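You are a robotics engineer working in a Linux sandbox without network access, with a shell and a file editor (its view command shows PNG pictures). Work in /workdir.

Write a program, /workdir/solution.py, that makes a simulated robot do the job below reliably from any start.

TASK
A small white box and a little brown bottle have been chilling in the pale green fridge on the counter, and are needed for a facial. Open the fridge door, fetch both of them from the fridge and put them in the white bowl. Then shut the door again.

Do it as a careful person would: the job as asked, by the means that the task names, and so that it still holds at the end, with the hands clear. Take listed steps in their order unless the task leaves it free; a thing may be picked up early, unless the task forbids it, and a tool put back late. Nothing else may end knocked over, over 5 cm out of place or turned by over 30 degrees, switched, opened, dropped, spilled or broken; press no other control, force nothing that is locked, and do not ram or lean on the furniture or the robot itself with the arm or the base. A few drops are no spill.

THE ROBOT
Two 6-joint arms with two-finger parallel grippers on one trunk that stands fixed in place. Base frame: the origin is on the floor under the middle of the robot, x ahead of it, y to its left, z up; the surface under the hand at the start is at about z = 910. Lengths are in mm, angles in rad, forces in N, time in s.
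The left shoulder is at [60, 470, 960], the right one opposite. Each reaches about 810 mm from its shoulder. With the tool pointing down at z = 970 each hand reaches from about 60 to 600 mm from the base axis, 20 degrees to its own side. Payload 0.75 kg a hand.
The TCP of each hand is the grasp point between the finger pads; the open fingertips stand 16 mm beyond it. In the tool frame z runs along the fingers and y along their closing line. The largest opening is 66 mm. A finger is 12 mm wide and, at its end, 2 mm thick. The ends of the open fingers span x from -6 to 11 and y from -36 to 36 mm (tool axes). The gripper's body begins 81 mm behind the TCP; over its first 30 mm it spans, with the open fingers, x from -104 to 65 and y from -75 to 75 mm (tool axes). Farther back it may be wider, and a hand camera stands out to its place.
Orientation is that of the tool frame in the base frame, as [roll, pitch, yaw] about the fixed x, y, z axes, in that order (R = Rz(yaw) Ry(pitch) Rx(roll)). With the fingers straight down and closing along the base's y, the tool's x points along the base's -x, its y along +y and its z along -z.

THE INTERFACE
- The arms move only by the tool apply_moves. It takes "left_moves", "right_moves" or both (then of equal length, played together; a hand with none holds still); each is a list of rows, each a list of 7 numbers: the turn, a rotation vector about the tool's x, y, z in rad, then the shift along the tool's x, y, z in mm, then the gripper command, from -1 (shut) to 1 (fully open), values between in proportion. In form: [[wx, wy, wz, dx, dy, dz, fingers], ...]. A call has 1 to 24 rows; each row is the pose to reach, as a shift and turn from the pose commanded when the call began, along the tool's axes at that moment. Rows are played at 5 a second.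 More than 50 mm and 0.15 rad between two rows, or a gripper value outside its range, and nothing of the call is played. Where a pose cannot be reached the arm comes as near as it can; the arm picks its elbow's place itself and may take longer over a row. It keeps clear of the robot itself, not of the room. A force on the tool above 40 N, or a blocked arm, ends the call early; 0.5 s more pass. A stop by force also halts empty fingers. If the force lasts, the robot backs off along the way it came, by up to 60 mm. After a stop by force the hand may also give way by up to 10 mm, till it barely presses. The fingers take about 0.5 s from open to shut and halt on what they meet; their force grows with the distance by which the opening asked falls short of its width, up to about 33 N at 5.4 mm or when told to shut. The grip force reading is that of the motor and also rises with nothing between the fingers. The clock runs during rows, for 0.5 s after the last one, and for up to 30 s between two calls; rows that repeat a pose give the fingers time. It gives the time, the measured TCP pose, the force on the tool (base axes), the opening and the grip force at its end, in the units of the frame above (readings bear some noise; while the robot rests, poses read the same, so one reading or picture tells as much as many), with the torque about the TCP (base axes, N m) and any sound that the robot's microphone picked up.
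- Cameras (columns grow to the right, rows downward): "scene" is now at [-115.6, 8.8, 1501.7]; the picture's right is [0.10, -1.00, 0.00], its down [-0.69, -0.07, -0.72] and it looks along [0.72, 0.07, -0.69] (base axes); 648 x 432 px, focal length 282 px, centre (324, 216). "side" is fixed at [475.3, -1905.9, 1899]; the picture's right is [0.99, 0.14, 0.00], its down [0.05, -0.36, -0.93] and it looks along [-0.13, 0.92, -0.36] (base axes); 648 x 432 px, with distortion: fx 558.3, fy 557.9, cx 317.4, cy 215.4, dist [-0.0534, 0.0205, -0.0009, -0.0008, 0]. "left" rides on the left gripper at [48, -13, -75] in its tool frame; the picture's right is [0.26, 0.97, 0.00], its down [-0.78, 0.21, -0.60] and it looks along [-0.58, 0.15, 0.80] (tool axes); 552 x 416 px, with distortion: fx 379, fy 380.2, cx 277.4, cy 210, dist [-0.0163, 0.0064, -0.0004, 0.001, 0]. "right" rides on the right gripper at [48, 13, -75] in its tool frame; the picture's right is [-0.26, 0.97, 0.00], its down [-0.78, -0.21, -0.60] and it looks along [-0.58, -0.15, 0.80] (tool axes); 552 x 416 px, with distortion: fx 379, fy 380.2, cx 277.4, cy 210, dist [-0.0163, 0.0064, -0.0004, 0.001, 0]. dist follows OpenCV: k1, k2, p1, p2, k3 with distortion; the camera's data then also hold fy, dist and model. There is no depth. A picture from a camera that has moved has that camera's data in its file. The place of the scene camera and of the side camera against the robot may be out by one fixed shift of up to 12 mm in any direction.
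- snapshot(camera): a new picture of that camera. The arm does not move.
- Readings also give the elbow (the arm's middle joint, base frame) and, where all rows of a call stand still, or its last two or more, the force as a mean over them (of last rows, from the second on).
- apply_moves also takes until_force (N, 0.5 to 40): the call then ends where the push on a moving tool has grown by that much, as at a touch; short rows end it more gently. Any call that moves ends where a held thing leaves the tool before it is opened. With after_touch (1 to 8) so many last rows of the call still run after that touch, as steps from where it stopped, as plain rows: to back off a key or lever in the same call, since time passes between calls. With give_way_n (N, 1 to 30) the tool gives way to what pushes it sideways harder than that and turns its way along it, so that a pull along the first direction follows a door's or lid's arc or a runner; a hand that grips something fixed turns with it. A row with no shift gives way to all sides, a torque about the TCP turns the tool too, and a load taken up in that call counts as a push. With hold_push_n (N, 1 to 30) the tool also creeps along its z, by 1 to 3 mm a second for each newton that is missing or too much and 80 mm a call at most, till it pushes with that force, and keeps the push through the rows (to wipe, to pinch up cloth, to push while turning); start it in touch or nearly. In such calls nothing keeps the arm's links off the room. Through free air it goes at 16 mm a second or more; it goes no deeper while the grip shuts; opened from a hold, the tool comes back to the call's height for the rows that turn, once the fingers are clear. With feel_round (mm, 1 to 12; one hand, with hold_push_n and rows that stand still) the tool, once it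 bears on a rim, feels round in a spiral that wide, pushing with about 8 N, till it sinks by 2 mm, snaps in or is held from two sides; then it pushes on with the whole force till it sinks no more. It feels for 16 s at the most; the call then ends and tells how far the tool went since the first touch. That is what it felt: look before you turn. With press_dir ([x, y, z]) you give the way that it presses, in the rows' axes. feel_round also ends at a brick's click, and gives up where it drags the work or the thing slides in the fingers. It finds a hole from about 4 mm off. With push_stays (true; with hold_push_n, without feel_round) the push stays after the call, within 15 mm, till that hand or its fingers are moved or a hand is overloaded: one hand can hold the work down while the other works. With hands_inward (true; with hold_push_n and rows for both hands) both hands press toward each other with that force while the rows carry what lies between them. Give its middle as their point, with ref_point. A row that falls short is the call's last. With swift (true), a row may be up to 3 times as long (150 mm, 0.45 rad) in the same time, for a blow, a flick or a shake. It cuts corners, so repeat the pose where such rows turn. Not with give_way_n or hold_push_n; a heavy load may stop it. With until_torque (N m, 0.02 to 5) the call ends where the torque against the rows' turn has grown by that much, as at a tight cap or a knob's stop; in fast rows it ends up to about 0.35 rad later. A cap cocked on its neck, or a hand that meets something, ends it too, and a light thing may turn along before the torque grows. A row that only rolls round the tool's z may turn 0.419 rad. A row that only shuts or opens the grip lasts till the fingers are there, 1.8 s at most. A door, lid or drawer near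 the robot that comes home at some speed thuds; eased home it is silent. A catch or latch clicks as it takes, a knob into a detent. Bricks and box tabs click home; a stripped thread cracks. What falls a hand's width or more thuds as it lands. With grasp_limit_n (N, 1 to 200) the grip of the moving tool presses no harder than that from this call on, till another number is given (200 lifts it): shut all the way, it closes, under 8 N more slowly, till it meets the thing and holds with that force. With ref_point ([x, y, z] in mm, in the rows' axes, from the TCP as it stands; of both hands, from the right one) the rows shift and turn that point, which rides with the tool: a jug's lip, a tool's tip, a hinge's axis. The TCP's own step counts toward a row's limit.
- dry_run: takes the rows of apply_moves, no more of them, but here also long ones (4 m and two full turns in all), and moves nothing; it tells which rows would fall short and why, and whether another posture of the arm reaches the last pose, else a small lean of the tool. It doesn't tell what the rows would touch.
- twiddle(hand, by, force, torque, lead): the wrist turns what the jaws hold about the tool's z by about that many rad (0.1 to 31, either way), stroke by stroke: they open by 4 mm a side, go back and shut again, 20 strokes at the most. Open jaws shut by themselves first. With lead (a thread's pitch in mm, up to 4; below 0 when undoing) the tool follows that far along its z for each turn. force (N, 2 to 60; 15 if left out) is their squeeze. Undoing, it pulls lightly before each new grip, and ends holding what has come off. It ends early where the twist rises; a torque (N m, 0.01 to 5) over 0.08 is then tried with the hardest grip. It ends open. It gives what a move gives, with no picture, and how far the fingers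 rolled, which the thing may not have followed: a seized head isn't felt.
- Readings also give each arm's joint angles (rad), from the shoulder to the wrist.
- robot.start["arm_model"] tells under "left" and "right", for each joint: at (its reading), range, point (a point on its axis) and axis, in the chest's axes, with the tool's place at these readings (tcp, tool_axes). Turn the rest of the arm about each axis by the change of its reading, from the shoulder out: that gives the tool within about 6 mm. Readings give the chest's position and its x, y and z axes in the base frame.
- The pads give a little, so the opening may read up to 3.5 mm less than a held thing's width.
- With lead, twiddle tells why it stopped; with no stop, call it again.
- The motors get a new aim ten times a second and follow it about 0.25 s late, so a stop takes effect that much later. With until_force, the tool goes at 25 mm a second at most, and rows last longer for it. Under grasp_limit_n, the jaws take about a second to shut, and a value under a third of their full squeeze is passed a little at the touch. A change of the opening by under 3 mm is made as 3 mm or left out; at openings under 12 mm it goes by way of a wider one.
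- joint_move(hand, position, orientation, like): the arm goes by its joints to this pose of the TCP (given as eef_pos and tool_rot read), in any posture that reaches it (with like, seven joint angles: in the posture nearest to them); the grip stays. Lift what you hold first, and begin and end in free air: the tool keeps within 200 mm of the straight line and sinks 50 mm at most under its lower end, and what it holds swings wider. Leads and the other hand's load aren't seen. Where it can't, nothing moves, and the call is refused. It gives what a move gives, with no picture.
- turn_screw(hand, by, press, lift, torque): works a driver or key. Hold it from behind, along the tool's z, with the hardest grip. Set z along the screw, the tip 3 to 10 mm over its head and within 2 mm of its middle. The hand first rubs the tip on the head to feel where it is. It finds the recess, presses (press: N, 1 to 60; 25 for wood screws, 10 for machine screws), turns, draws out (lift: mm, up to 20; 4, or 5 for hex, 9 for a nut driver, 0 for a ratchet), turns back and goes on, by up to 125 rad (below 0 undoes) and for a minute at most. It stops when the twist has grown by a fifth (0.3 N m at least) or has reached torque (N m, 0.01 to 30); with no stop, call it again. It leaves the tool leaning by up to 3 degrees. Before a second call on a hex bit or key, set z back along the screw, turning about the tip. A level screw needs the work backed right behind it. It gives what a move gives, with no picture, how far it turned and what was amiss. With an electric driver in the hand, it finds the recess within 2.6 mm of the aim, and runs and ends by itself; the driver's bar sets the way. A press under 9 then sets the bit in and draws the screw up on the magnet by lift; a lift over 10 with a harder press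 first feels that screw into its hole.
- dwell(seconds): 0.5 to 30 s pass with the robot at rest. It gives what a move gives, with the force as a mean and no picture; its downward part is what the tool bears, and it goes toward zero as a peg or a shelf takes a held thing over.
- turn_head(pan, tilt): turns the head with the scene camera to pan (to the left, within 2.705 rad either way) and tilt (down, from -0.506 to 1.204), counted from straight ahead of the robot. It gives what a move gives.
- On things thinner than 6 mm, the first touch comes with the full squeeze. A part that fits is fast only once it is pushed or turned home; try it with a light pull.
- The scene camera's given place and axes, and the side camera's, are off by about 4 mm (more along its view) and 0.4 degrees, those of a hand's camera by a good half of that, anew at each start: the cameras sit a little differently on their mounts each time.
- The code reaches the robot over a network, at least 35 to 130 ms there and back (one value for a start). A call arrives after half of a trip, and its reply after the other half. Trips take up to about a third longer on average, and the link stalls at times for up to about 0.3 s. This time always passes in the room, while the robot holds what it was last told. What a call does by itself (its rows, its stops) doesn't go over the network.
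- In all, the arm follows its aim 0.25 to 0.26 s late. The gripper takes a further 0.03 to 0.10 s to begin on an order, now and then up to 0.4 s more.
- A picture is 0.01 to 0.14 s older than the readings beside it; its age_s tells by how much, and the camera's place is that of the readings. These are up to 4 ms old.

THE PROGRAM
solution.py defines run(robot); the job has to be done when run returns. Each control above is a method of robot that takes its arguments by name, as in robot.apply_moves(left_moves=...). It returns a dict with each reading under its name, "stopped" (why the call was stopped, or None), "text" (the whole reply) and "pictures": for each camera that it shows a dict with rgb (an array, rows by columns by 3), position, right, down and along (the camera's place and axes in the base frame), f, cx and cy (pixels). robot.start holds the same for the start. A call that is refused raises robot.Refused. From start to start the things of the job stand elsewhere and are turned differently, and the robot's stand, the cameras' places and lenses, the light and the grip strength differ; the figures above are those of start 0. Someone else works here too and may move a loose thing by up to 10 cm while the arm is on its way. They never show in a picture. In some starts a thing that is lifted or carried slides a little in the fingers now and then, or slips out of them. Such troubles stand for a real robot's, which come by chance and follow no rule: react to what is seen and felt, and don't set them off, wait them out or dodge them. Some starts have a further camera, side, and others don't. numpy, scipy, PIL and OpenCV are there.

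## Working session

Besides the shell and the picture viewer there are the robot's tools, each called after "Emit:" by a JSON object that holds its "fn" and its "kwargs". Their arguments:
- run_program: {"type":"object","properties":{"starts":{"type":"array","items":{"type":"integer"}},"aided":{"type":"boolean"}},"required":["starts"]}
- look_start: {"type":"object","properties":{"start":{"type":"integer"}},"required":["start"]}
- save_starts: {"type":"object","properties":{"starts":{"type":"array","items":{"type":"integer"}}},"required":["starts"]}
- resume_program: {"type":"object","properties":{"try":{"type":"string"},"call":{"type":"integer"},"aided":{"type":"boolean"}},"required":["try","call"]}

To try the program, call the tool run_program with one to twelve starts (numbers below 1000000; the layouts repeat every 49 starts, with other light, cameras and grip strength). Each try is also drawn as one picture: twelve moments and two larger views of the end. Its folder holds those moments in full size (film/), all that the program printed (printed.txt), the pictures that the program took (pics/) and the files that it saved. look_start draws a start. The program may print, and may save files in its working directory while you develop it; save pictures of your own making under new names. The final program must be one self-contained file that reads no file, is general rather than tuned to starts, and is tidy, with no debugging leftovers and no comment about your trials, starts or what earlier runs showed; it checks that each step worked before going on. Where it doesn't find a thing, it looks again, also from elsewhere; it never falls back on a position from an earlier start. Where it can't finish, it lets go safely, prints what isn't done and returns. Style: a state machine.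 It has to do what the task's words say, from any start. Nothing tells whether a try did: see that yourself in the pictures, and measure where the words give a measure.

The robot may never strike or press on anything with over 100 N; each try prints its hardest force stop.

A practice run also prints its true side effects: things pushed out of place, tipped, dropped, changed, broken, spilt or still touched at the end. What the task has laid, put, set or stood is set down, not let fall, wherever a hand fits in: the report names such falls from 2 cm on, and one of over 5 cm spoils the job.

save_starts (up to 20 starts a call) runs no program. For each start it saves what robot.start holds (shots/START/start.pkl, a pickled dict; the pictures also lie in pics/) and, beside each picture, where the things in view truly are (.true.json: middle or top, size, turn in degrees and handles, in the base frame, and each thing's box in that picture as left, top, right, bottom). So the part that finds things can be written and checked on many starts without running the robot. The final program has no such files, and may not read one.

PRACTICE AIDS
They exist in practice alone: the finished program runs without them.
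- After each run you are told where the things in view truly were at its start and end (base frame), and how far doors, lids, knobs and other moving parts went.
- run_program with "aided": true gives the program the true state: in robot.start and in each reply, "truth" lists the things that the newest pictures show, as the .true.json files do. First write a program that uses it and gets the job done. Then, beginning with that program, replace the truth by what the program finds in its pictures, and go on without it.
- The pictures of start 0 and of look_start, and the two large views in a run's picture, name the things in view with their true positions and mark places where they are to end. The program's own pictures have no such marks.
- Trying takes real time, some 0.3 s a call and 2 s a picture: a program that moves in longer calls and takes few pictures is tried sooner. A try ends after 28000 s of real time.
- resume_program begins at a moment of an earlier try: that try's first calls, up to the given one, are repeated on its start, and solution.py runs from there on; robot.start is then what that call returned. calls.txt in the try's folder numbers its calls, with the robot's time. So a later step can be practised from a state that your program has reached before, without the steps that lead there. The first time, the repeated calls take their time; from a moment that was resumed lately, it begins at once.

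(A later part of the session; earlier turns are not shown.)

```bash
cd /workdir && sed -n 400,790p src/d_job.py; cat src/z_dev.py
```

```text
        fingers = Pose(pos, rot).at(finger_points(item.opening))
        fingers[:, 2] += 14 * item.lying * (fingers[:, 2] < item.pose.pos[2] + 5)
        points = np.r_[fingers, Pose(pos, rot).at(HAND_BODY)]
        local = self.fridge.local(points)
        gaps = [gap_to_block(local, *block) for block in FRIDGE_BLOCKS]
        gaps += [gap_to_block(door_pose(self.fridge, self.angle).local(points), (0, 0, 0), (26, 267, 310)),
                 gap_to_column(self.bowl.local(points), BOWL_RADIUS, 0, BOWL_HEIGHT), points[:, 2].min() - COUNTER]
        gaps += [gap_to_column(other.pose.local(points), other.radius, -other.half_height, other.half_height)
                 for other in self.items if other is not item and other.pose]
        return min(gaps)

    def plan_grip(self, item):
        """The best way to take the item: its merit, the margin it leaves, and the fingers' way round it and lean."""
        def rated(around, lean):
            pos, rot = item.grip_pose(item.pose, around, lean)
            reach = min(self.left.leeway(pos + self.left.shift - rot[:, 2] * back, rot) for back in (0, 40 * (not item.inside)))
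            if reach < -10 or item.misfit(around) > 99:
                return -100, -100
            room = min(self.room(pos - rot[:, 2] * back, rot, item) + back / 10 for back in (0, 60))
            margin = min(reach, 16, room if item.inside else room - 8)
            over_counter = BOWL_FLOOR + item.half_height + item.grip_height + (HAND_BODY @ tool(0, lean, 180)[2]).min()
            return margin + 0.4 * (min(over_counter, 22) - 22) - item.misfit(around) - 0.03 * abs(lean - 20), margin

        leans = np.r_[np.arange(7.5, 35, 2.5), np.arange(35, 76, 5)]
        return max((*rated(around, lean), around, lean) for around in range(-180, 180, 5) for lean in leans)

    def over_bowl(self, lean):
        """The hand's axes over the bowl, and the level way in which its fingers point."""
        heading = bearing(self.bowl.pos - self.left.shoulder) + 25
        return tool(heading, lean, 180), spin(heading)[:, 0]

    def spot_bowl(self, view):
        """Learn from the left hand's picture where the bowl is in that hand's readings, and how the hand is askew."""
        arm, rim = self.left, self.bowl.moved(UP * BOWL_HEIGHT)
        seen, share = find_near(view, RIM, rim.moved(self.bowl_shift), 45)
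        if share > 0.6:
            self.bowl_shift, self.askew = arm.pos + (seen.pos - arm.pos) @ seen.rot - rim.pos, seen.rot
        log('   spot_bowl', self.bowl_shift, Rotation.from_matrix(seen.rot).as_rotvec() * 57.3, 'q%.2f' % share)
        return seen if share > 0.6 else None

    def look_at(self, target, pitch, distance):
        arm = self.left
        rot = tool(bearing(target - arm.shoulder) + 25, pitch, 180)
        arm.move(arm.vantage(target + self.bowl_shift, rot, distance), rot, step=45, opening=WIDE, rest=1)
        return arm.look()

    def sight_item(self, view, guess, inside, reach, headings=(0, -12, 12)):
        """The item's pose in a picture from the left hand, and the share of its outline that agrees."""
        item, lying = self.item, guess.lean > 45
        return find_near(view, item.model(inside, lying), guess, reach, headings if lying else (0,), 10 if lying or item.hull is CARTON else 0.1)

    def sight_bowl(self):
        """Look into the bowl with the empty hand. Gives the picture and the rim's pose in it."""
        arm = self.left
        rot, ahead = self.over_bowl(25)
        for back, up in ((45, 160), (70, 200), (20, 240)):
            arm.move(self.bowl.pos + self.bowl_shift - ahead * back + UP * up, rot, step=40, opening=WIDE, rest=1)
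            self.see_bowl(self.overview())
            view = arm.look()
            rim = self.spot_bowl(view)
            if rim:
                return view, rim
        raise Trouble("the hand's camera doesn't show the bowl")

    def bowl_holds(self, item):
        view, rim = self.sight_bowl()
        inner = view.silhouette(rim.at(RIM[0][1] * (0.94, 0.94, 1))) > view.hidden
        log('   marks', item.name, (inner & (view.maps[item.colour] > 0.6)).sum())
        return (inner & (view.maps[item.colour] > 0.6)).sum() > 120

    def carry(self, poses, step):
        """Like following the poses, but on after a slide in the fingers."""
        arm = self.left
        for pose in poses:
            for _ in range(4):
                arrived = arm.try_follow([pose], step=step)
                if not self.item.is_held(arm.width):
                    raise Trouble(f'the {self.item.name} slipped out of the fingers')
                if arrived:
                    break
            else:
                raise Trouble(f'the left arm was stopped: {arm.stopped}')

    def see_held(self, view):
        """The held item's pose in the hand's axes, with its origin at its foot; it may have slid or swung in the fingers."""
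        arm, item, (around, lean) = self.left, self.item, self.plan
        hand, upright = Pose(arm.pos, arm.rot), arm.rot @ tool(0, lean, 180).T
        model = [(name, part - UP * item.grip_height) for name, part in item.in_hand]
        turns = [turn(arm.rot[:, 1], a) @ upright @ spin(b)
                 for a in sorted(span(42, 7), key=abs) for b in item.headings_in_hand(arm.width, around)]
        seen, share = best_fit(view, model, hand.at(grid(span(27, 3), span(3, 3), span(27, 3))), turns, 9, 4, (4, 4, 4))
        log('   held', arm.rot.T @ (seen.pos - arm.pos), Rotation.from_matrix(upright.T @ seen.rot).as_euler('zyx', degrees=True), 'q%.2f' % share)
        if share < 0.38:
            seen = Pose(arm.pos - arm.rot[:, 2] * item.depth, upright)
        view.hide(seen.at(item.hull - UP * item.grip_height), 12)
        return Pose(hand.local(seen.at(-UP * (item.grip_height + item.half_height))), arm.rot.T @ seen.rot)

    def withdraw(self):
        """Back the left hand out the way it came, and up."""
        arm = self.left
        if arm.pos[2] < WAITING[0][2] - 40:
            back = arm.goal - arm.goal_rot[:, 2] * 90
            if np.hypot(*arm.wrist(back, arm.goal_rot)[:2]) < 170:
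                back = arm.goal
            arm.try_follow([(back + UP * 15, arm.goal_rot), (flat(back) + UP * max(back[2] + 15, COUNTER + 230), arm.goal_rot)])
        if np.linalg.norm(arm.pos - WAITING[0]) > 150:
            arm.try_follow([((arm.goal + WAITING[0] * 2) / 3, arm.goal_rot)], step=45)
        arm.travel(*WAITING)

    # -- states

    def survey(self):
        self.left.park()
        self.right.park()
        self.robot.turn_head(pan=HEAD_POSES[0][0], tilt=HEAD_POSES[0][1])
        for view in self.overviews():
            rough, _, _ = find_on_counter(view, SHUT_FRIDGE, Pose(vec(670, -50, COUNTER)), 260, 0)
            fridge, share, score = find_on_counter(view, SHUT_FRIDGE, rough, 28, 20)
            log('   fridge', fridge.pos, round(fridge.yaw, 1), 'q%.2f s%.2f' % (share, score))
            if share > 0.35 and self.see_bowl(view, 300):
                self.fridge = fridge
                self.left.travel(*WAITING)
                self.sight_bowl()
                self.left.shift = self.bowl_shift
                self.withdraw()
                return 'clear_way'
        raise Trouble("I can't see the fridge and the bowl")

    def clear_way(self):
        """Draw the bowl aside with a finger, no farther than the door needs."""
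        arm = self.left
        for _ in range(3):
            lack = self.bowl_in_way()
            log('   lack %.1f' % lack)
            if lack <= 0:
                break
            away = unit(flat(self.bowl.pos - self.fridge.at(HINGE)))
            rot = tool(bearing(away) - 90, 85)
            arm.park()
            for distance in (230, 290):
                arm.move(arm.vantage(self.bowl.pos + UP * BOWL_HEIGHT, rot, distance), rot, step=45, opening=WIDE, rest=1)
                if self.spot_bowl(arm.look()):
                    break
            else:
                raise Trouble("the hand's camera doesn't show the bowl")
            middle = self.bowl.pos + self.bowl_shift + UP * BOWL_HEIGHT
            arm.move(middle + away * 42 + UP * 60, opening=0, rest=1)
            arm.move(middle + away * 42, step=20, rest=1)
            arm.settle()
            arm.move(middle + away * (57 + lack), step=6, rest=1)
            arm.follow([(arm.goal - away * 15, rot), (arm.goal - away * 15 + UP * 120, rot)], step=25)
            arm.park()
            if not any(self.see_bowl(view) for view in self.overviews()):
                raise Trouble("I can't see the bowl")
        return 'open_door' if self.wanted() else 'shut_door'

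    def open_door(self):
        arm, self.door_is_shut = self.door_hand(self.angle), False
        if self.angle < 3:
            self.take_handle(arm)
            if arm is self.right:
                self.hold_fridge()
            if not self.unlatch(arm):
                self.tries['catch'] += 1
                self.swing(arm, 0)
                raise Trouble('the door sticks')
            if self.bowl_in_way() > 0:
                raise Trouble("the bowl is in the door's way")
        if arm is self.left:
            self.take_handle(arm)
            self.swing(arm, HANDOVER)
            self.leave_handle()
            self.see_door()
        if self.angle < DOOR_OPEN - 12:
            self.take_handle(self.right)
            self.swing(self.right, DOOR_OPEN)
            self.right.grip(26)
        self.release_fridge()
        return 'find_item'

    def find_item(self):
        self.left.grip(max(self.left.opening, self.item.opening) if self.item else WIDE)
        self.withdraw()
        view = next((view for view in self.overviews() if self.see_bowl(view) and self.see_cabinet(view)), None)
        if not view:
            raise Trouble("I can't see the bowl and the open fridge")
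        self.before = self.before or view
        wanted = self.wanted()
        if not wanted:
            return 'clear_way' if all(item.inside or item.in_bowl for item in self.items) else 'give_up'
        for item in wanted:
            self.see_in_fridge(view, item)
        item = self.item = wanted[0]
        self.tries[item.name] += 1
        return 'pick' if item.pose else 'search'

    def search(self):
        """Look for an item that isn't standing in the fridge: in the bowl, from the head, then from close by."""
        item = self.item
        if item.way_out and self.bowl_holds(item):
            item.in_bowl = True
            return 'find_item'
        self.withdraw()
        view = self.overview()
        view.hide_unchanged(self.before)
        leads = self.see_anywhere(view, item, 1.5)
        front = self.fridge.at((-260, 20, 0))
        for target, pitch in ((self.fridge.at((-130, 0, FRIDGE_FLOOR)), 15), (front, 35), ((front + self.bowl.pos) / 2, 35), (self.bowl.pos, 35)):
            leads = leads or self.see_anywhere(self.look_at(target, pitch, 340), item, 5, self.bowl_shift)
        if not leads:
            item.false_leads.clear()
            raise Trouble(f"I can't find the {item.name}")
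        if len(leads) > 1:
            view = self.look_at(leads[0][1].pos, 25, 320)
            leads = [(merit + self.sight_item(view, pose.moved(self.bowl_shift), inside, 50)[1], pose, inside) for merit, pose, inside in leads]
            log('   votes', [(round(m, 2), p.pos, round(p.lean), i) for m, p, i in leads])
        _, item.pose, item.inside = max(leads, key=lambda lead: lead[0])
        self.withdraw()
        return 'pick'

    def pick(self):
        arm, item = self.left, self.item
        merit, margin, around, lean = self.plan_grip(item)
        self.plan = around, lean
        guess = item.pose.moved(arm.shift)
        pos, rot = item.grip_pose(guess, around, lean)
        log('   plan', item.name, 'merit %.1f' % merit, around, lean, 'room %.0f' % self.room(pos - arm.shift, rot, item), 'stretch %.0f' % arm.stretch(pos, rot))
        item.false_leads.append(item.pose)
        if margin < -12:
            raise Trouble(f'the hand has no room to take the {item.name}')
        if np.abs(arm.joints(pos, rot) - arm.angles)[6] > 1.2:
            arm.travel(WAITING[0] + vec(60, -60, -40), rot)
        arm.follow([(pos - rot[:, 2] * 130 + UP * 30, rot), (pos - rot[:, 2] * 100, rot)], step=45, opening=WIDE, rest=1)
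        for reach, back, opening in ((45, 55, WIDE), (15, 25, item.opening), (10, 0, item.opening)):
            arm.settle()
            guess, share = self.sight_item(arm.look(), guess, item.inside, reach)
            log('   item', guess.pos - item.pose.pos, Rotation.from_matrix(guess.rot @ item.pose.rot.T).as_rotvec() * 57.3, 'q%.2f' % share)
            if share < (0.42 if item.inside or item.hull is FLASK else 0.65):
                raise Trouble(f"the {item.name} isn't where it seemed to be")
            pos, turned = item.grip_pose(guess, around, lean)
            rot = turned if item.lying else rot
            arm.move(pos - rot[:, 2] * back, rot, step=20, opening=opening, rest=1)
        item.false_leads.clear()
        if not item.lying:
            arm.settle()
            arm.shift = guess.pos - item.pose.pos
        arm.grip(0, grasp_limit_n=item.squeeze)
        if not item.is_held(arm.width):
            raise Trouble(f'the fingers missed the {item.name}')
        steps = ((0, 0), (30, 3), (42, 25), (70, 100)) if item.inside else ((0, 0), (30, 3), (120, 15))
        item.way_out = [(pos + UP * up - flat(rot[:, 2]) * back, rot) for up, back in steps]
        return 'lift'

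    def lift(self):
        self.carry(self.item.way_out[1:2], 15)
        self.left.settle(20, 1)
        self.carry(self.item.way_out[2:], 15)
        return 'place'

    def place(self):
        """Stand the first item in the bowl's far half and the second in its near half."""
        arm, item = self.left, self.item
        first = not any(other.in_bowl for other in self.items)
        clearance = UP * (80 if first else 115)
        if item.lying or not item.inside:
            self.withdraw()
        rot, ahead = self.over_bowl(self.plan[1])
        back = np.clip(self.fridge.local(self.bowl.pos)[0] - COUNTER_EDGE - 25, 40, 110)
        hover = self.bowl.pos + self.bowl_shift - ahead * back + UP * (item.half_height + item.grip_height) + clearance
        self.carry([(flat(arm.goal) + UP * hover[2], arm.goal_rot), (hover, rot)], 35)
        for _ in range(5):
            if not any(self.see_bowl(view) for view in self.overviews()):
                raise Trouble("I can't see the bowl")
            view = arm.look(False)
            held = self.see_held(view)
            view.hide_fingers(arm.pos, arm.rot, arm.width)
            if item.hull is FLASK:
                self.spot_bowl(view)
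            rot, ahead = self.over_bowl(np.clip(np.degrees(np.arctan2(-held.rot[2, 2], held.rot[0, 2])), 13, 60))
            spot = self.bowl.pos + ahead * (38 - item.radius) * (1 if first else -1) + UP * BOWL_FLOOR
            target = spot + self.bowl_shift - rot @ held.pos @ self.askew
            if np.linalg.norm(flat(target - arm.goal)) < 20:
                break
            self.carry([(target - ahead * 8 + clearance, rot)], 25)
        else:
            raise Trouble("the bowl doesn't stay put")
        self.carry([(target - ahead * 3 + UP * 22, rot)], 15)
        arm.settle()
        if np.linalg.norm(arm.pos - arm.goal) > 20:
            self.carry([(target + clearance, rot)], 25)
            raise Trouble("the hand doesn't get to the bowl")
        self.carry([(target - UP * 3, rot)], 6)
        arm.grip(arm.width + 16)
        arm.move(arm.goal - rot[:, 2] * 35 + UP * 25, step=15)
        item.pose, item.inside = Pose(spot + UP * item.half_height), False
        item.in_bowl = self.bowl_holds(item)
        if not item.in_bowl:
            raise Trouble(f"I don't see the {item.name} in the bowl")
        return 'find_item'

    def put_back(self):
        """Set the item down where it was taken."""
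        way_in = self.item.way_out[::-1]
        self.withdraw()
        self.left.travel(WAITING[0] + vec(60, -60, -40), way_in[0][1])
        self.carry(way_in, 15)
        return 'find_item'

    def shut_door(self):
        self.left.park()
        if self.door_hand(self.angle) is self.right:
            self.take_handle(self.right)
            self.right.heard_click = False
            if self.door_hand(0) is self.left:
                self.swing(self.right, HANDOVER)
                self.leave_handle()
                self.see_door()
        arm = self.door_hand(0)
        self.take_handle(arm)
        arm.heard_click = False
        self.swing(arm, min(self.angle, 6))
        self.press_home(arm)
        self.leave_handle()
        self.see_door()
        log('   shut? click', arm.heard_click, 'angle %.1f' % self.angle)
        self.door_is_shut = self.angle < (5 if arm.heard_click else 1.5)
        if not self.door_is_shut:
            raise Trouble('the door is still ajar')
        return 'finish'

    def regain_door(self):
        self.release_fridge()
        self.leave_handle()
        self.left.park()
        self.right.park()
        self.see_door()
        self.door_is_shut = self.angle < 1.5
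        return 'finish' if self.door_is_shut and not self.wanted() else 'clear_way'

    def give_up(self):
        arm = self.left
        self.release_fridge()
        self.leave_handle()
        if self.holding():
            arm.try_follow([(flat(arm.pos) + UP * (COUNTER + 10), arm.rot)], step=10, until_force=25)
            arm.grip(self.item.opening)
            self.withdraw()
        arm.park()
        self.right.park()
        return 'finish'

    def finish(self):
        undone = [f'the {item.name} is not in the bowl' for item in self.items if not item.in_bowl]
        if not self.door_is_shut:
            undone.append('the door may not be shut')
        print('Not done: ' + '; '.join(undone) if undone else 'Both are in the bowl and the door is shut.')
        return None

    def after_trouble(self, state):
        """The state to go on with after this one has failed."""
        self.tries[state] += 1
        again = self.tries[state] < 4
        if state == 'give_up':
            return 'finish'
        if state == 'survey':
            return 'survey' if self.tries[state] < 2 else 'give_up'
        if state in ('lift', 'place', 'put_back') and self.holding():
            return state if again else 'give_up' if state == 'put_back' else 'put_back'
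        if state in ('search', 'pick', 'lift', 'place', 'put_back'):
            return 'find_item'
        if not again and self.wanted():
            self.fetching = False
            return 'regain_door'
        return 'regain_door' if again else 'give_up'


def run(robot):
    job = Job(robot)
    state = 'survey'
    while state:
        log('== ' + state)
        try:
            state = getattr(job, state)()
        except (Trouble, robot.Refused) as trouble:
            print(f'{state}: {trouble}')
            log('!! %s: %s' % (state, trouble))
            state = job.after_trouble(state)

# ---------------------------------------------------------------- DEV ONLY
import pickle, sys
np.set_printoptions(precision=1, suppress=True, linewidth=220)
TR = {}
NAMES = {'skincare fridge door': 'door', 'skincare fridge': 'fridge', 'eye gel box': 'box', 'lavender oil bottle': 'bottle', 'manicure soak bowl': 'bowl'}
def log(*a):
    with open('log.txt', 'a') as f: print(*a, file=f)
def caller():
    f = sys._getframe(2); out = []
    while f is not None and f.f_code.co_name not in ('run', '_run'):
        if f.f_code.co_name not in ('follow', 'try_follow', 'move', 'call', '<lambda>', '<listcomp>', '<genexpr>'): out.append(f.f_code.co_name)
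        f = f.f_back
    return '.'.join(out[::-1][-3:])
class Spy:
    def __init__(s, robot):
        s.robot = robot; s.start = robot.start; s.Refused = robot.Refused; s.n = 0; s.last = robot.start; s.job = None
    def __getattr__(s, name):
        def call(**k):
            r = getattr(s.robot, name)(**k); s.n += 1; tag = caller()
            for x in r.get('truth', []) or []:
                if x['name'] in NAMES: TR[NAMES[x['name']]] = x
            if name == 'snapshot':
                d = dict(r); d['arms'] = {h: (np.array(s.last[h + '_eef_pos']), Rotation.from_euler('xyz', s.last[h + '_tool_rot']).as_matrix(), s.last[h + '_grip_width'], s.last[h + '_joint angles']) for h in ('left', 'right')}
                d['TR'] = dict(TR); d['n'] = s.n
                with open('log.pkl', 'ab') as f: pickle.dump((tag, k['camera'], d), f)
                log(s.n, tag, 'SNAP', k['camera'], *['%s %s %s %s|' % (n, [int(c) for c in x['centre']], x.get('yaw', x.get('now')), x.get('tilt', '') or '') for n, x in TR.items()])
            else:
                s.last = r
                hs = [k['hand']] if 'hand' in k else [h for h in ('left', 'right') if h + '_moves' in k]
                extra = [l[:160] for l in r['text'].split('\n') if not l.startswith(('left', 'right', 'chest', 'head', 'time_s', 'truth', 'stops so', 'stopped in'))]
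                for h in hs:
                    a = getattr(s.job, h); p = np.array(r[h + '_eef_pos'])
                    log(s.n, tag, h[0], 't%.0f' % r['time_s'], 'at', p, 'err', p - a.goal, 'lead', a.lead, 'F', np.array(r[h + '_contact_force']), 'w', r[h + '_grip_width'], 'gf', r[h + '_finger_force'], 'q', np.round(r[h + '_joint angles'], 2).tolist(), ('STOP ' + r['stopped'][:110]) if r['stopped'] else '', *extra)
            return r
        return call
_Job = Job
class Job(_Job):
    def __init__(s, robot):
        robot.job = s
        _Job.__init__(s, robot)
_run = run
def run(robot):
    _run(Spy(robot))
```

```bash
cd /workdir && cat sh.py rep.py x4.py; ls runs | tail -30; python3 sh.py 025_start12 | cut -c1-230 | tail -120
```

```text
import sys,re
run=sys.argv[1];lo=int(sys.argv[2]) if len(sys.argv)>2 else 0;hi=int(sys.argv[3]) if len(sys.argv)>3 else 9999;full=len(sys.argv)>4
n=0;last={}
for l in open('runs/'+run+'/log.txt'):
    l=l.rstrip();m=re.match(r'(\d+) ',l)
    if m: n=int(m.group(1))
    if 'SNAP' in l:
        a,b=re.match(r'(.*SNAP \w+) ?(.*)',l).groups();out=[]
        for x in b.split('|'):
            x=x.strip()
            if x and last.get(x.split()[0])!=x: out.append(x);last[x.split()[0]]=x
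        l=a+' '+' | '.join(out)
    elif m and not full:
        if 'settle' in l and 'STOP' not in l: continue
        l=re.sub(r' lead \[[^\]]*\]','',l);l=re.sub(r' q \[[^\]]*\]','',l);l=re.sub(r' gf [\d.]+','',l)
    l=re.sub(r'^(\d+) \S*?(\w+) ',r'\1 \2 ',l)
    if lo<=n<=hi: print(re.sub(r' +',' ',l).replace('[ ','[')[:260])
import sys,glob,re
for d in sorted(glob.glob('runs/'+sys.argv[1]+'_start*'),key=lambda x:int(x.split('start')[1])):
    L=open(d+'/log.txt').read()
    g=lambda p:re.findall(p,L)
    j=lambda x:','.join(x)
    last=lambda n:(g(n+r' \[(-?\d+), (-?\d+), (\d+)\] \S+ (\d*)') or [('0','0','0','')])[-1]
    b=last('bowl');off=lambda n:'%s(%d,%d,%s,t%s)'%(n,int(last(n)[0])-int(b[0]),int(last(n)[1])-int(b[1]),last(n)[2],last(n)[3])
    print(d[14:],'far',j(g(r'handle far.*q(\S+)')),'k',len(g('advance'))-3,'slid',j(g(r'slid (\S+)')),
      'plan',j(g(r'plan \w+ merit (\S+)')),'itemq',min(g(r'item \[.*q(\S+)') or ['-']),'iw',j(g(r'pick.grip l .* w (\S+)')),'held',j(g(r'held .*q(\S+)')),'marks',j(g(r'marks \w+ (\d+)')),'shut',j(g(r'shut\? click (.*)')),
      off('bottle'),off('box'),'t',g(r' t(\d+) at')[-1],'trouble',g(r'!! (.*)'),'stops',len(g('STOP')))

class Job(Job):
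    def carry(self, poses, step):
        seed = int(abs(self.robot.start['left_eef_pos'][0] * 10 + self.robot.start['right_eef_pos'][1] * 10))
        name, where = SCEN[seed % len(SCEN)]
        for pose in poses:
            key = (self.item.name, self.tries[self.item.name])
            self.cnt = getattr(self, 'cnt', Counter()); self.cnt[key] += 1
            k, frac = where
            if key == (name, 1) and self.cnt[key] == k:
                arm = self.left
                log('   INJECT drop', name, where)
                mid = arm.goal + (pose[0] - arm.goal) * frac
                arm.try_follow([(mid, arm.goal_rot)], step=step)
                if name == 'bottle':
                    arm.try_follow([(mid, turn(arm.goal_rot[:, 1], 14 if seed % 3 else -14) @ arm.goal_rot @ spin(12 * (seed % 5 - 2)))], step=step)
                arm.try_follow([(mid + unit(pose[0] - mid + 1e-3) * 40, arm.goal_rot)], step=step, opening=60)
                arm.try_follow([(arm.goal + UP * 25 - flat(arm.goal_rot[:, 2]) * 25, arm.goal_rot)]); arm.grip(0)
            _Job.carry(self, [pose], step)
SCEN = [(n, w) for n in ('bottle', 'box') for w in ((2, 0.8), (3, 0.5), (3, 0.9), (5, 0.4))]
020_start89
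021_start4
021_start53
021_start7
022_start4
023_start4
024_start0
024_start1
024_start11
024_start13
024_start2
024_start22
024_start3
024_start9
025_start0
025_start12
025_start13
025_start14
025_start18
025_start20
025_start23
025_start9
026_start10
026_start12
026_start16
026_start18
026_start19
026_start20
026_start4
026_start44
271 pick l t341 at [437.6 -85.5 1069.8] err [-0.3 -0.4 1.1] F [-10.5 19.6 -2.3] w 65.9
272 look SNAP left 
 item [-21.3 -24.4 11.4] [-2.6 -2. 16.4] q0.91
273 pick l t342 at [466.9 -93.9 1062.3] err [0.4 -0.1 1.7] F [-12.2 20.5 -2.2] w 65.9
274 look SNAP left 
 item [-20.5 -22.4 10.5] [-2.4 -1.9 16.8] q0.87
275 pick l t343 at [489.8 -101.8 1054.8] err [0.4 -0.3 1.7] F [-13. 23.2 -2. ] w 65.9
276 grip l t346 at [490.5 -102.7 1054.8] err [1.1 -1.2 1.7] F [0. 0.4 2.5] w 43.5
== lift
277 carry l t347 at [490.1 -102.7 1071.4] err [3.3 -2.4 -11.7] F [-7. 16.1 -6. ] w 43.5
278 carry l t348 at [472.5 -98.6 1069.2] err [5.2 -6.8 -25.9] F [13.9 -27.4 0.5] w 43.5
279 carry l t350 at [405.3 -69.4 1103. ] err [4.3 -6.7 -20.1] F [8.6 -22. 0.9] w 43.3
== place
280 carry l t351 at [404. -64.2 1076.8] err [3. -1.5 -7. ] F [4. -13.5 3.1] w 43.3
281 carry l t353 at [369.3 147.9 1078.4] err [1.9 -7.8 -5.4] F [6.7 -12.3 -1.1] w 43.3
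282 overview SNAP scene bottle [440, -59, 924] -149.0 90 | box [379, 170, 1038] 125.0 5
 see_bowl [493.4 165.2 910. ] q0.91 s0.44
283 look SNAP left box [379, 171, 1038] 125.0 5
 held [-3.7 0.6 -7.5] [41.6 -7.1 -0.7] q0.76
284 carry l t357 at [494.7 132.3 1092.3] err [-1.6 0.6 1.2] F [-10.6 10.9 -3.3] w 43.3
285 overview SNAP scene box [500, 152, 1051] 125.0 2
 see_bowl [488.9 165.6 910. ] q0.86 s0.39
286 look SNAP left 
 held [-3.1 1.8 -5.5] [42. -6.9 -1. ] q0.68
287 carry l t361 at [496.5 131.3 1040.3] err [1.6 -1.7 6.9] F [0.1 -2.7 5. ] w 43.3
289 carry l t363 at [498.6 131.7 1009.9] err [0.7 -0.8 1.5] F [1.1 -2.6 5. ] w 43.3
290 grip l t364 at [498.8 131.8 1008. ] err [0.9 -0.7 -0.4] F [-0.7 1.4 4.7] w 59.2
291 place l t366 at [469.6 135.2 1030.1] err [3.7 -3.1 -16.3] F [10.1 -11.8 -2.9] w 59.2
292 sight_bowl l t367 at [431.1 141. 1062.7] err [2.6 -3.1 -15.1] F [10. -12.9 -2.5] w 65.9
293 overview SNAP scene box [506, 154, 966] 125.0
 see_bowl [533.3 32.9 910. ] q0.23 s0.32
294 look SNAP left 
 spot_bowl [-13.4 -30.2 8.1] [-1.7 -1.2 0.1] q0.80
 marks box 1167
== find_item
295 grip l t369 at [430.7 141.4 1062.4] err [2.2 -2.7 -15.4] F [8.6 -9.8 -3.8] w 65.9
296 withdraw l t371 at [348.7 157.7 1123.9] err [0.4 -1. -16.1] F [1.7 -0.6 -8.1] w 65.9
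297 withdraw l t372 at [304.8 250.4 1173.2] err [2. -2.5 -6.8] F [6.8 -8.9 4.7] w 65.9
298 travel l t373 at [282.1 298.8 1199.2] err [2.1 -1.2 -0.8] F [3.3 -1.1 -8.8] w 65.9
299 overview SNAP scene 
 see_bowl [491.4 165.9 910. ] q0.82 s0.58
 see_cabinet [623.6 -40. 910. ] 1.6 q0.62 s0.42
== clear_way
 lack 0.0
== shut_door
300 joint_move l t375 at [259. 450.3 1200.5] err [-21. 150.3 0.5] F [-6.2 0.1 -12.6] w 65.9
301 grip r t377 at [212.3 -226.9 1057.7] err [-5.2 -0.1 0.1] F [-4.4 1.1 3.1] w 8.8
 anchor [6. 11.3 0. ] shift [-7.1 0.1 0. ] angle 93.6
302 swing r t379 at [222.7 -98.5 1058.8] err [1.4 -5.6 1.2] F [-1. -11.3 -0.5] w 8.6
303 swing r t381 at [299.5 11.8 1060.5] err [-1. -3.7 3. ] F [-2.4 -13.7 -0.6] w 8.4
304 swing r t383 at [379.4 60.8 1062.8] err [-10.3 1.5 5.4] F [-13.9 -23.7 1.7] w 8.4
305 press_home r t384 at [382.3 65. 1062.8] err [-13.6 4.2 5.4] F [-15.1 -23.5 1.2] w 8.2
306 press_home r t385 at [384.5 67.7 1063.1] err [-16.4 5.9 5.7] F [-16.6 -22.4 2.5] w 8.2
307 press_home r t386 at [387.3 71. 1062.8] err [-18.6 8.2 5.4] F [-17.6 -20.8 1.8] w 8.2
308 press_home r t387 at [389.8 74.3 1063.2] err [-25.8 12.2 5.9] F [-21. -19.9 3.3] w 8.2
309 press_home r t387 at [393. 77.5 1063.2] err [-32.3 16.2 5.9] F [-24.3 -17.5 3.6] w 8.4
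310 press_home r t388 at [397.7 81.9 1063.2] err [-37.4 21.5 5.9] F [-23.9 -17.5 3.4] w 8.4
311 press_home r t389 at [401.3 85.4 1063.1] err [-43.5 26.1 5.8] F [-25.7 -17.2 3.4] w 8.4
312 press_home r t390 at [405.6 89.2 1063.1] err [-49. 31. 5.8] F [-29.5 -16.6 2.8] w 8.2
313 press_home r t391 at [409. 92.2 1063.3] err [-54.9 35.3 6. ] F [-32. -16.3 1.8] w 8.2
314 press_home r t392 at [409.8 92.9 1063.3] err [-58.8 37.6 6. ] F [-33.6 -13.9 1.5] w 8.2
315 press_home r t392 at [410.6 93.8 1063.1] err [-62.7 40.1 5.8] F [-35.3 -10.8 2. ] w 8.2
316 press_home r t393 at [410.2 94.5 1062.6] err [-67.8 42.3 5.3] F [-0.2 5.6 3.5] w 8.0 STOP stopped in row 1 (right hand): the force on the tool passed its limit at 40 N (the readings are from after the
317 press_home r t395 at [413. 97.8 1062.5] err [-69.6 47.2 5.2] F [-1.4 -2.4 0.3] w 8.0 STOP stopped in row 3 (right hand): the force on the tool passed its limit at 40 N (the readings are from after the
318 relax r t396 at [412.9 97.7 1062.5] err [-0.1 -0.1 -0.8] F [-0.5 2.2 1.5] w 8.0
319 grip r t397 at [407.7 101.1 1062.3] err [-5.3 3.3 -1. ] F [0.3 10.1 2.2] w 35.7
320 leave_handle r t400 at [276.3 -49.2 1154.7] err [0.9 3.1 -6.1] F [4.3 14.6 1.2] w 35.9
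321 joint_move r t403 at [265.1 -449. 1196.7] err [-10.3 -396.7 35.9] F [3. 2.4 -6.7] w 35.9
322 overview SNAP scene door [453, -15, 1070] 13.0 | bowl [493, 178, 938] -58.0 | fridge [638, -44, 1065] -99.0 | bottle [484, -20, 924] -179.0 90 | box [512, 173, 966] 129.0
 see_door [450.5 -143.8 910. ] 3.8 q0.70 s0.47
 see_cabinet [561. -28.7 910. ] -8.5 q0.42 s0.24
 shut? click False angle 2.3
!! shut_door: the door is still ajar
== regain_door
323 travel l t404 at [259.8 450.5 1201.6] err [-0.2 0.5 1.6] F [-0.7 -1.6 -0.1] w 65.9
324 travel r t405 at [264.9 -449.2 1197.1] err [4.9 0.8 -2.9] F [0. -0.1 1. ] w 65.9
325 overview SNAP scene 
 see_door [450.8 -143.9 910. ] 4.0 q0.70 s0.48
 see_cabinet [672.3 -44.4 910. ] -8.0 q0.38 s0.10
== clear_way
 lack 0.0
== shut_door
326 travel l t406 at [259.8 450.5 1201.6] err [-0.2 0.5 1.6] F [-1.5 -0.8 0.4] w 65.9
327 travel r t407 at [264.9 -449.2 1197.1] err [4.9 0.8 -2.9] F [-1. 0.4 0.9] w 65.9
 far look 230 leeway 55
328 sight_handle r t410 at [188.1 7.2 1071.4] err [2.8 -3.6 -3.6] F [2.3 -14.6 -3.1] w 65.9
329 look SNAP right 
 handle far [-1.3 5.2 0. ] q0.94
330 sight_handle r t413 at [315.2 65.3 1088. ] err [-2.1 -0.7 -5.3] F [-4.5 -17.2 -2.6] w 65.9
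332 look SNAP right 
 handle near [8. 4.4 1.2] q0.87 shift [-0.3 1.9 0. ]
333 sight_handle r t416 at [352.8 75.2 1078.1] err [-0.1 -1.3 -0.8] F [-6.6 -17.4 -3.3] w 65.9
334 look SNAP right 
 handle near [1.6 2.5 -1.7] q0.80 shift [-0.3 1.9 0. ]
335 take_handle r t417 at [382.6 87.6 1065.4] err [-0.7 -0.9 -1. ] F [-7.8 -19.6 -1.6] w 31.9
336 take_handle r t418 at [404.3 96.6 1055.8] err [-0.7 -0.5 -1.6] F [-8.3 -20.8 -1.7] w 31.9
337 grip r t419 at [407.2 95. 1055.8] err [2.2 -2.1 -1.6] F [-6.6 -19.3 -0.1] w 9.2
 anchor [2.1 -2.3 0. ] shift [1.9 -0.2 0. ] angle 2.4
338 press_home r t420 at [401.8 94.1 1055.8] err [3.4 0.9 -1.6] F [7.5 19.5 7.9] w 9.0
339 press_home r t421 at [402.1 94.2 1055.8] err [-1.3 -0.1 -1.6] F [-6.5 -21.7 0. ] w 9.0
340 press_home r t422 at [406.2 94.9 1055.7] err [-2.2 -0.3 -1.7] F [-6.2 -21.8 -0.5] w 9.0
341 press_home r t423 at [409.4 96.9 1055.7] err [-8.7 2.4 -1.6] F [-15.3 -28.8 0.2] w 9.0
342 press_home r t424 at [412. 100.2 1055.7] err [-15.8 6.6 -1.6] F [-17.7 -27. 0.9] w 9.0
343 press_home r t424 at [416.1 105.1 1055.8] err [-21.5 12.5 -1.5] F [-19.7 -26.2 -1.1] w 9.0
344 press_home r t425 at [419.4 108.1 1056.2] err [-27.9 16.6 -1.1] F [-22.9 -25.9 0. ] w 9.0
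345 press_home r t426 at [423.3 112. 1055.9] err [-33.7 21.7 -1.4] F [-24.2 -23. -0.5] w 9.0
346 press_home r t427 at [426.7 114.7 1056.1] err [-39.7 25.7 -1.2] F [-25.2 -20.6 0.3] w 8.8
347 press_home r t428 at [428. 115.7 1055.8] err [-43. 28.3 -1.5] F [-27.5 -20.8 0.5] w 8.8
348 press_home r t429 at [429.1 116.7 1056.2] err [-46.6 30.9 -1.1] F [-27.2 -13.2 1. ] w 8.8
349 press_home r t429 at [430.2 117.5 1056.1] err [-50.2 33.4 -1.2] F [-29.7 -20.6 -0.1] w 8.8
350 press_home r t430 at [431.3 118.7 1056. ] err [-53.8 36.2 -1.3] F [-32.2 -21.5 -0.7] w 8.8
351 relax r t432 at [430.8 119.2 1056.1] err [-0.5 0.5 -1.2] F [-7.5 -26.3 -0.7] w 8.6
352 grip r t434 at [430.6 119.2 1056. ] err [-0.7 0.5 -1.3] F [2.4 4.9 0.9] w 35.7
353 leave_handle r t438 at [276.2 -43.5 1145.4] err [1.9 8.2 -9.3] F [3.9 16.1 2.1] w 35.7
354 joint_move r t440 at [264.6 -449.2 1196.8] err [-9.7 -397.5 42.1] F [3.3 2.1 -5.4] w 35.7
355 overview SNAP scene door [466, 6, 1070] 12.8 | bowl [504, 202, 938] -53.0 | fridge [647, -40, 1065] -104.0 | bottle [497, 1, 924] 176.0 90 | box [523, 200, 966] 134.0
 see_door [450.7 -123.7 910. ] -1.0 q0.69 s0.44
 see_cabinet [677.2 38.7 910. ] 5.8 q0.64 s0.16
 shut? click False angle -6.8
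== finish
```

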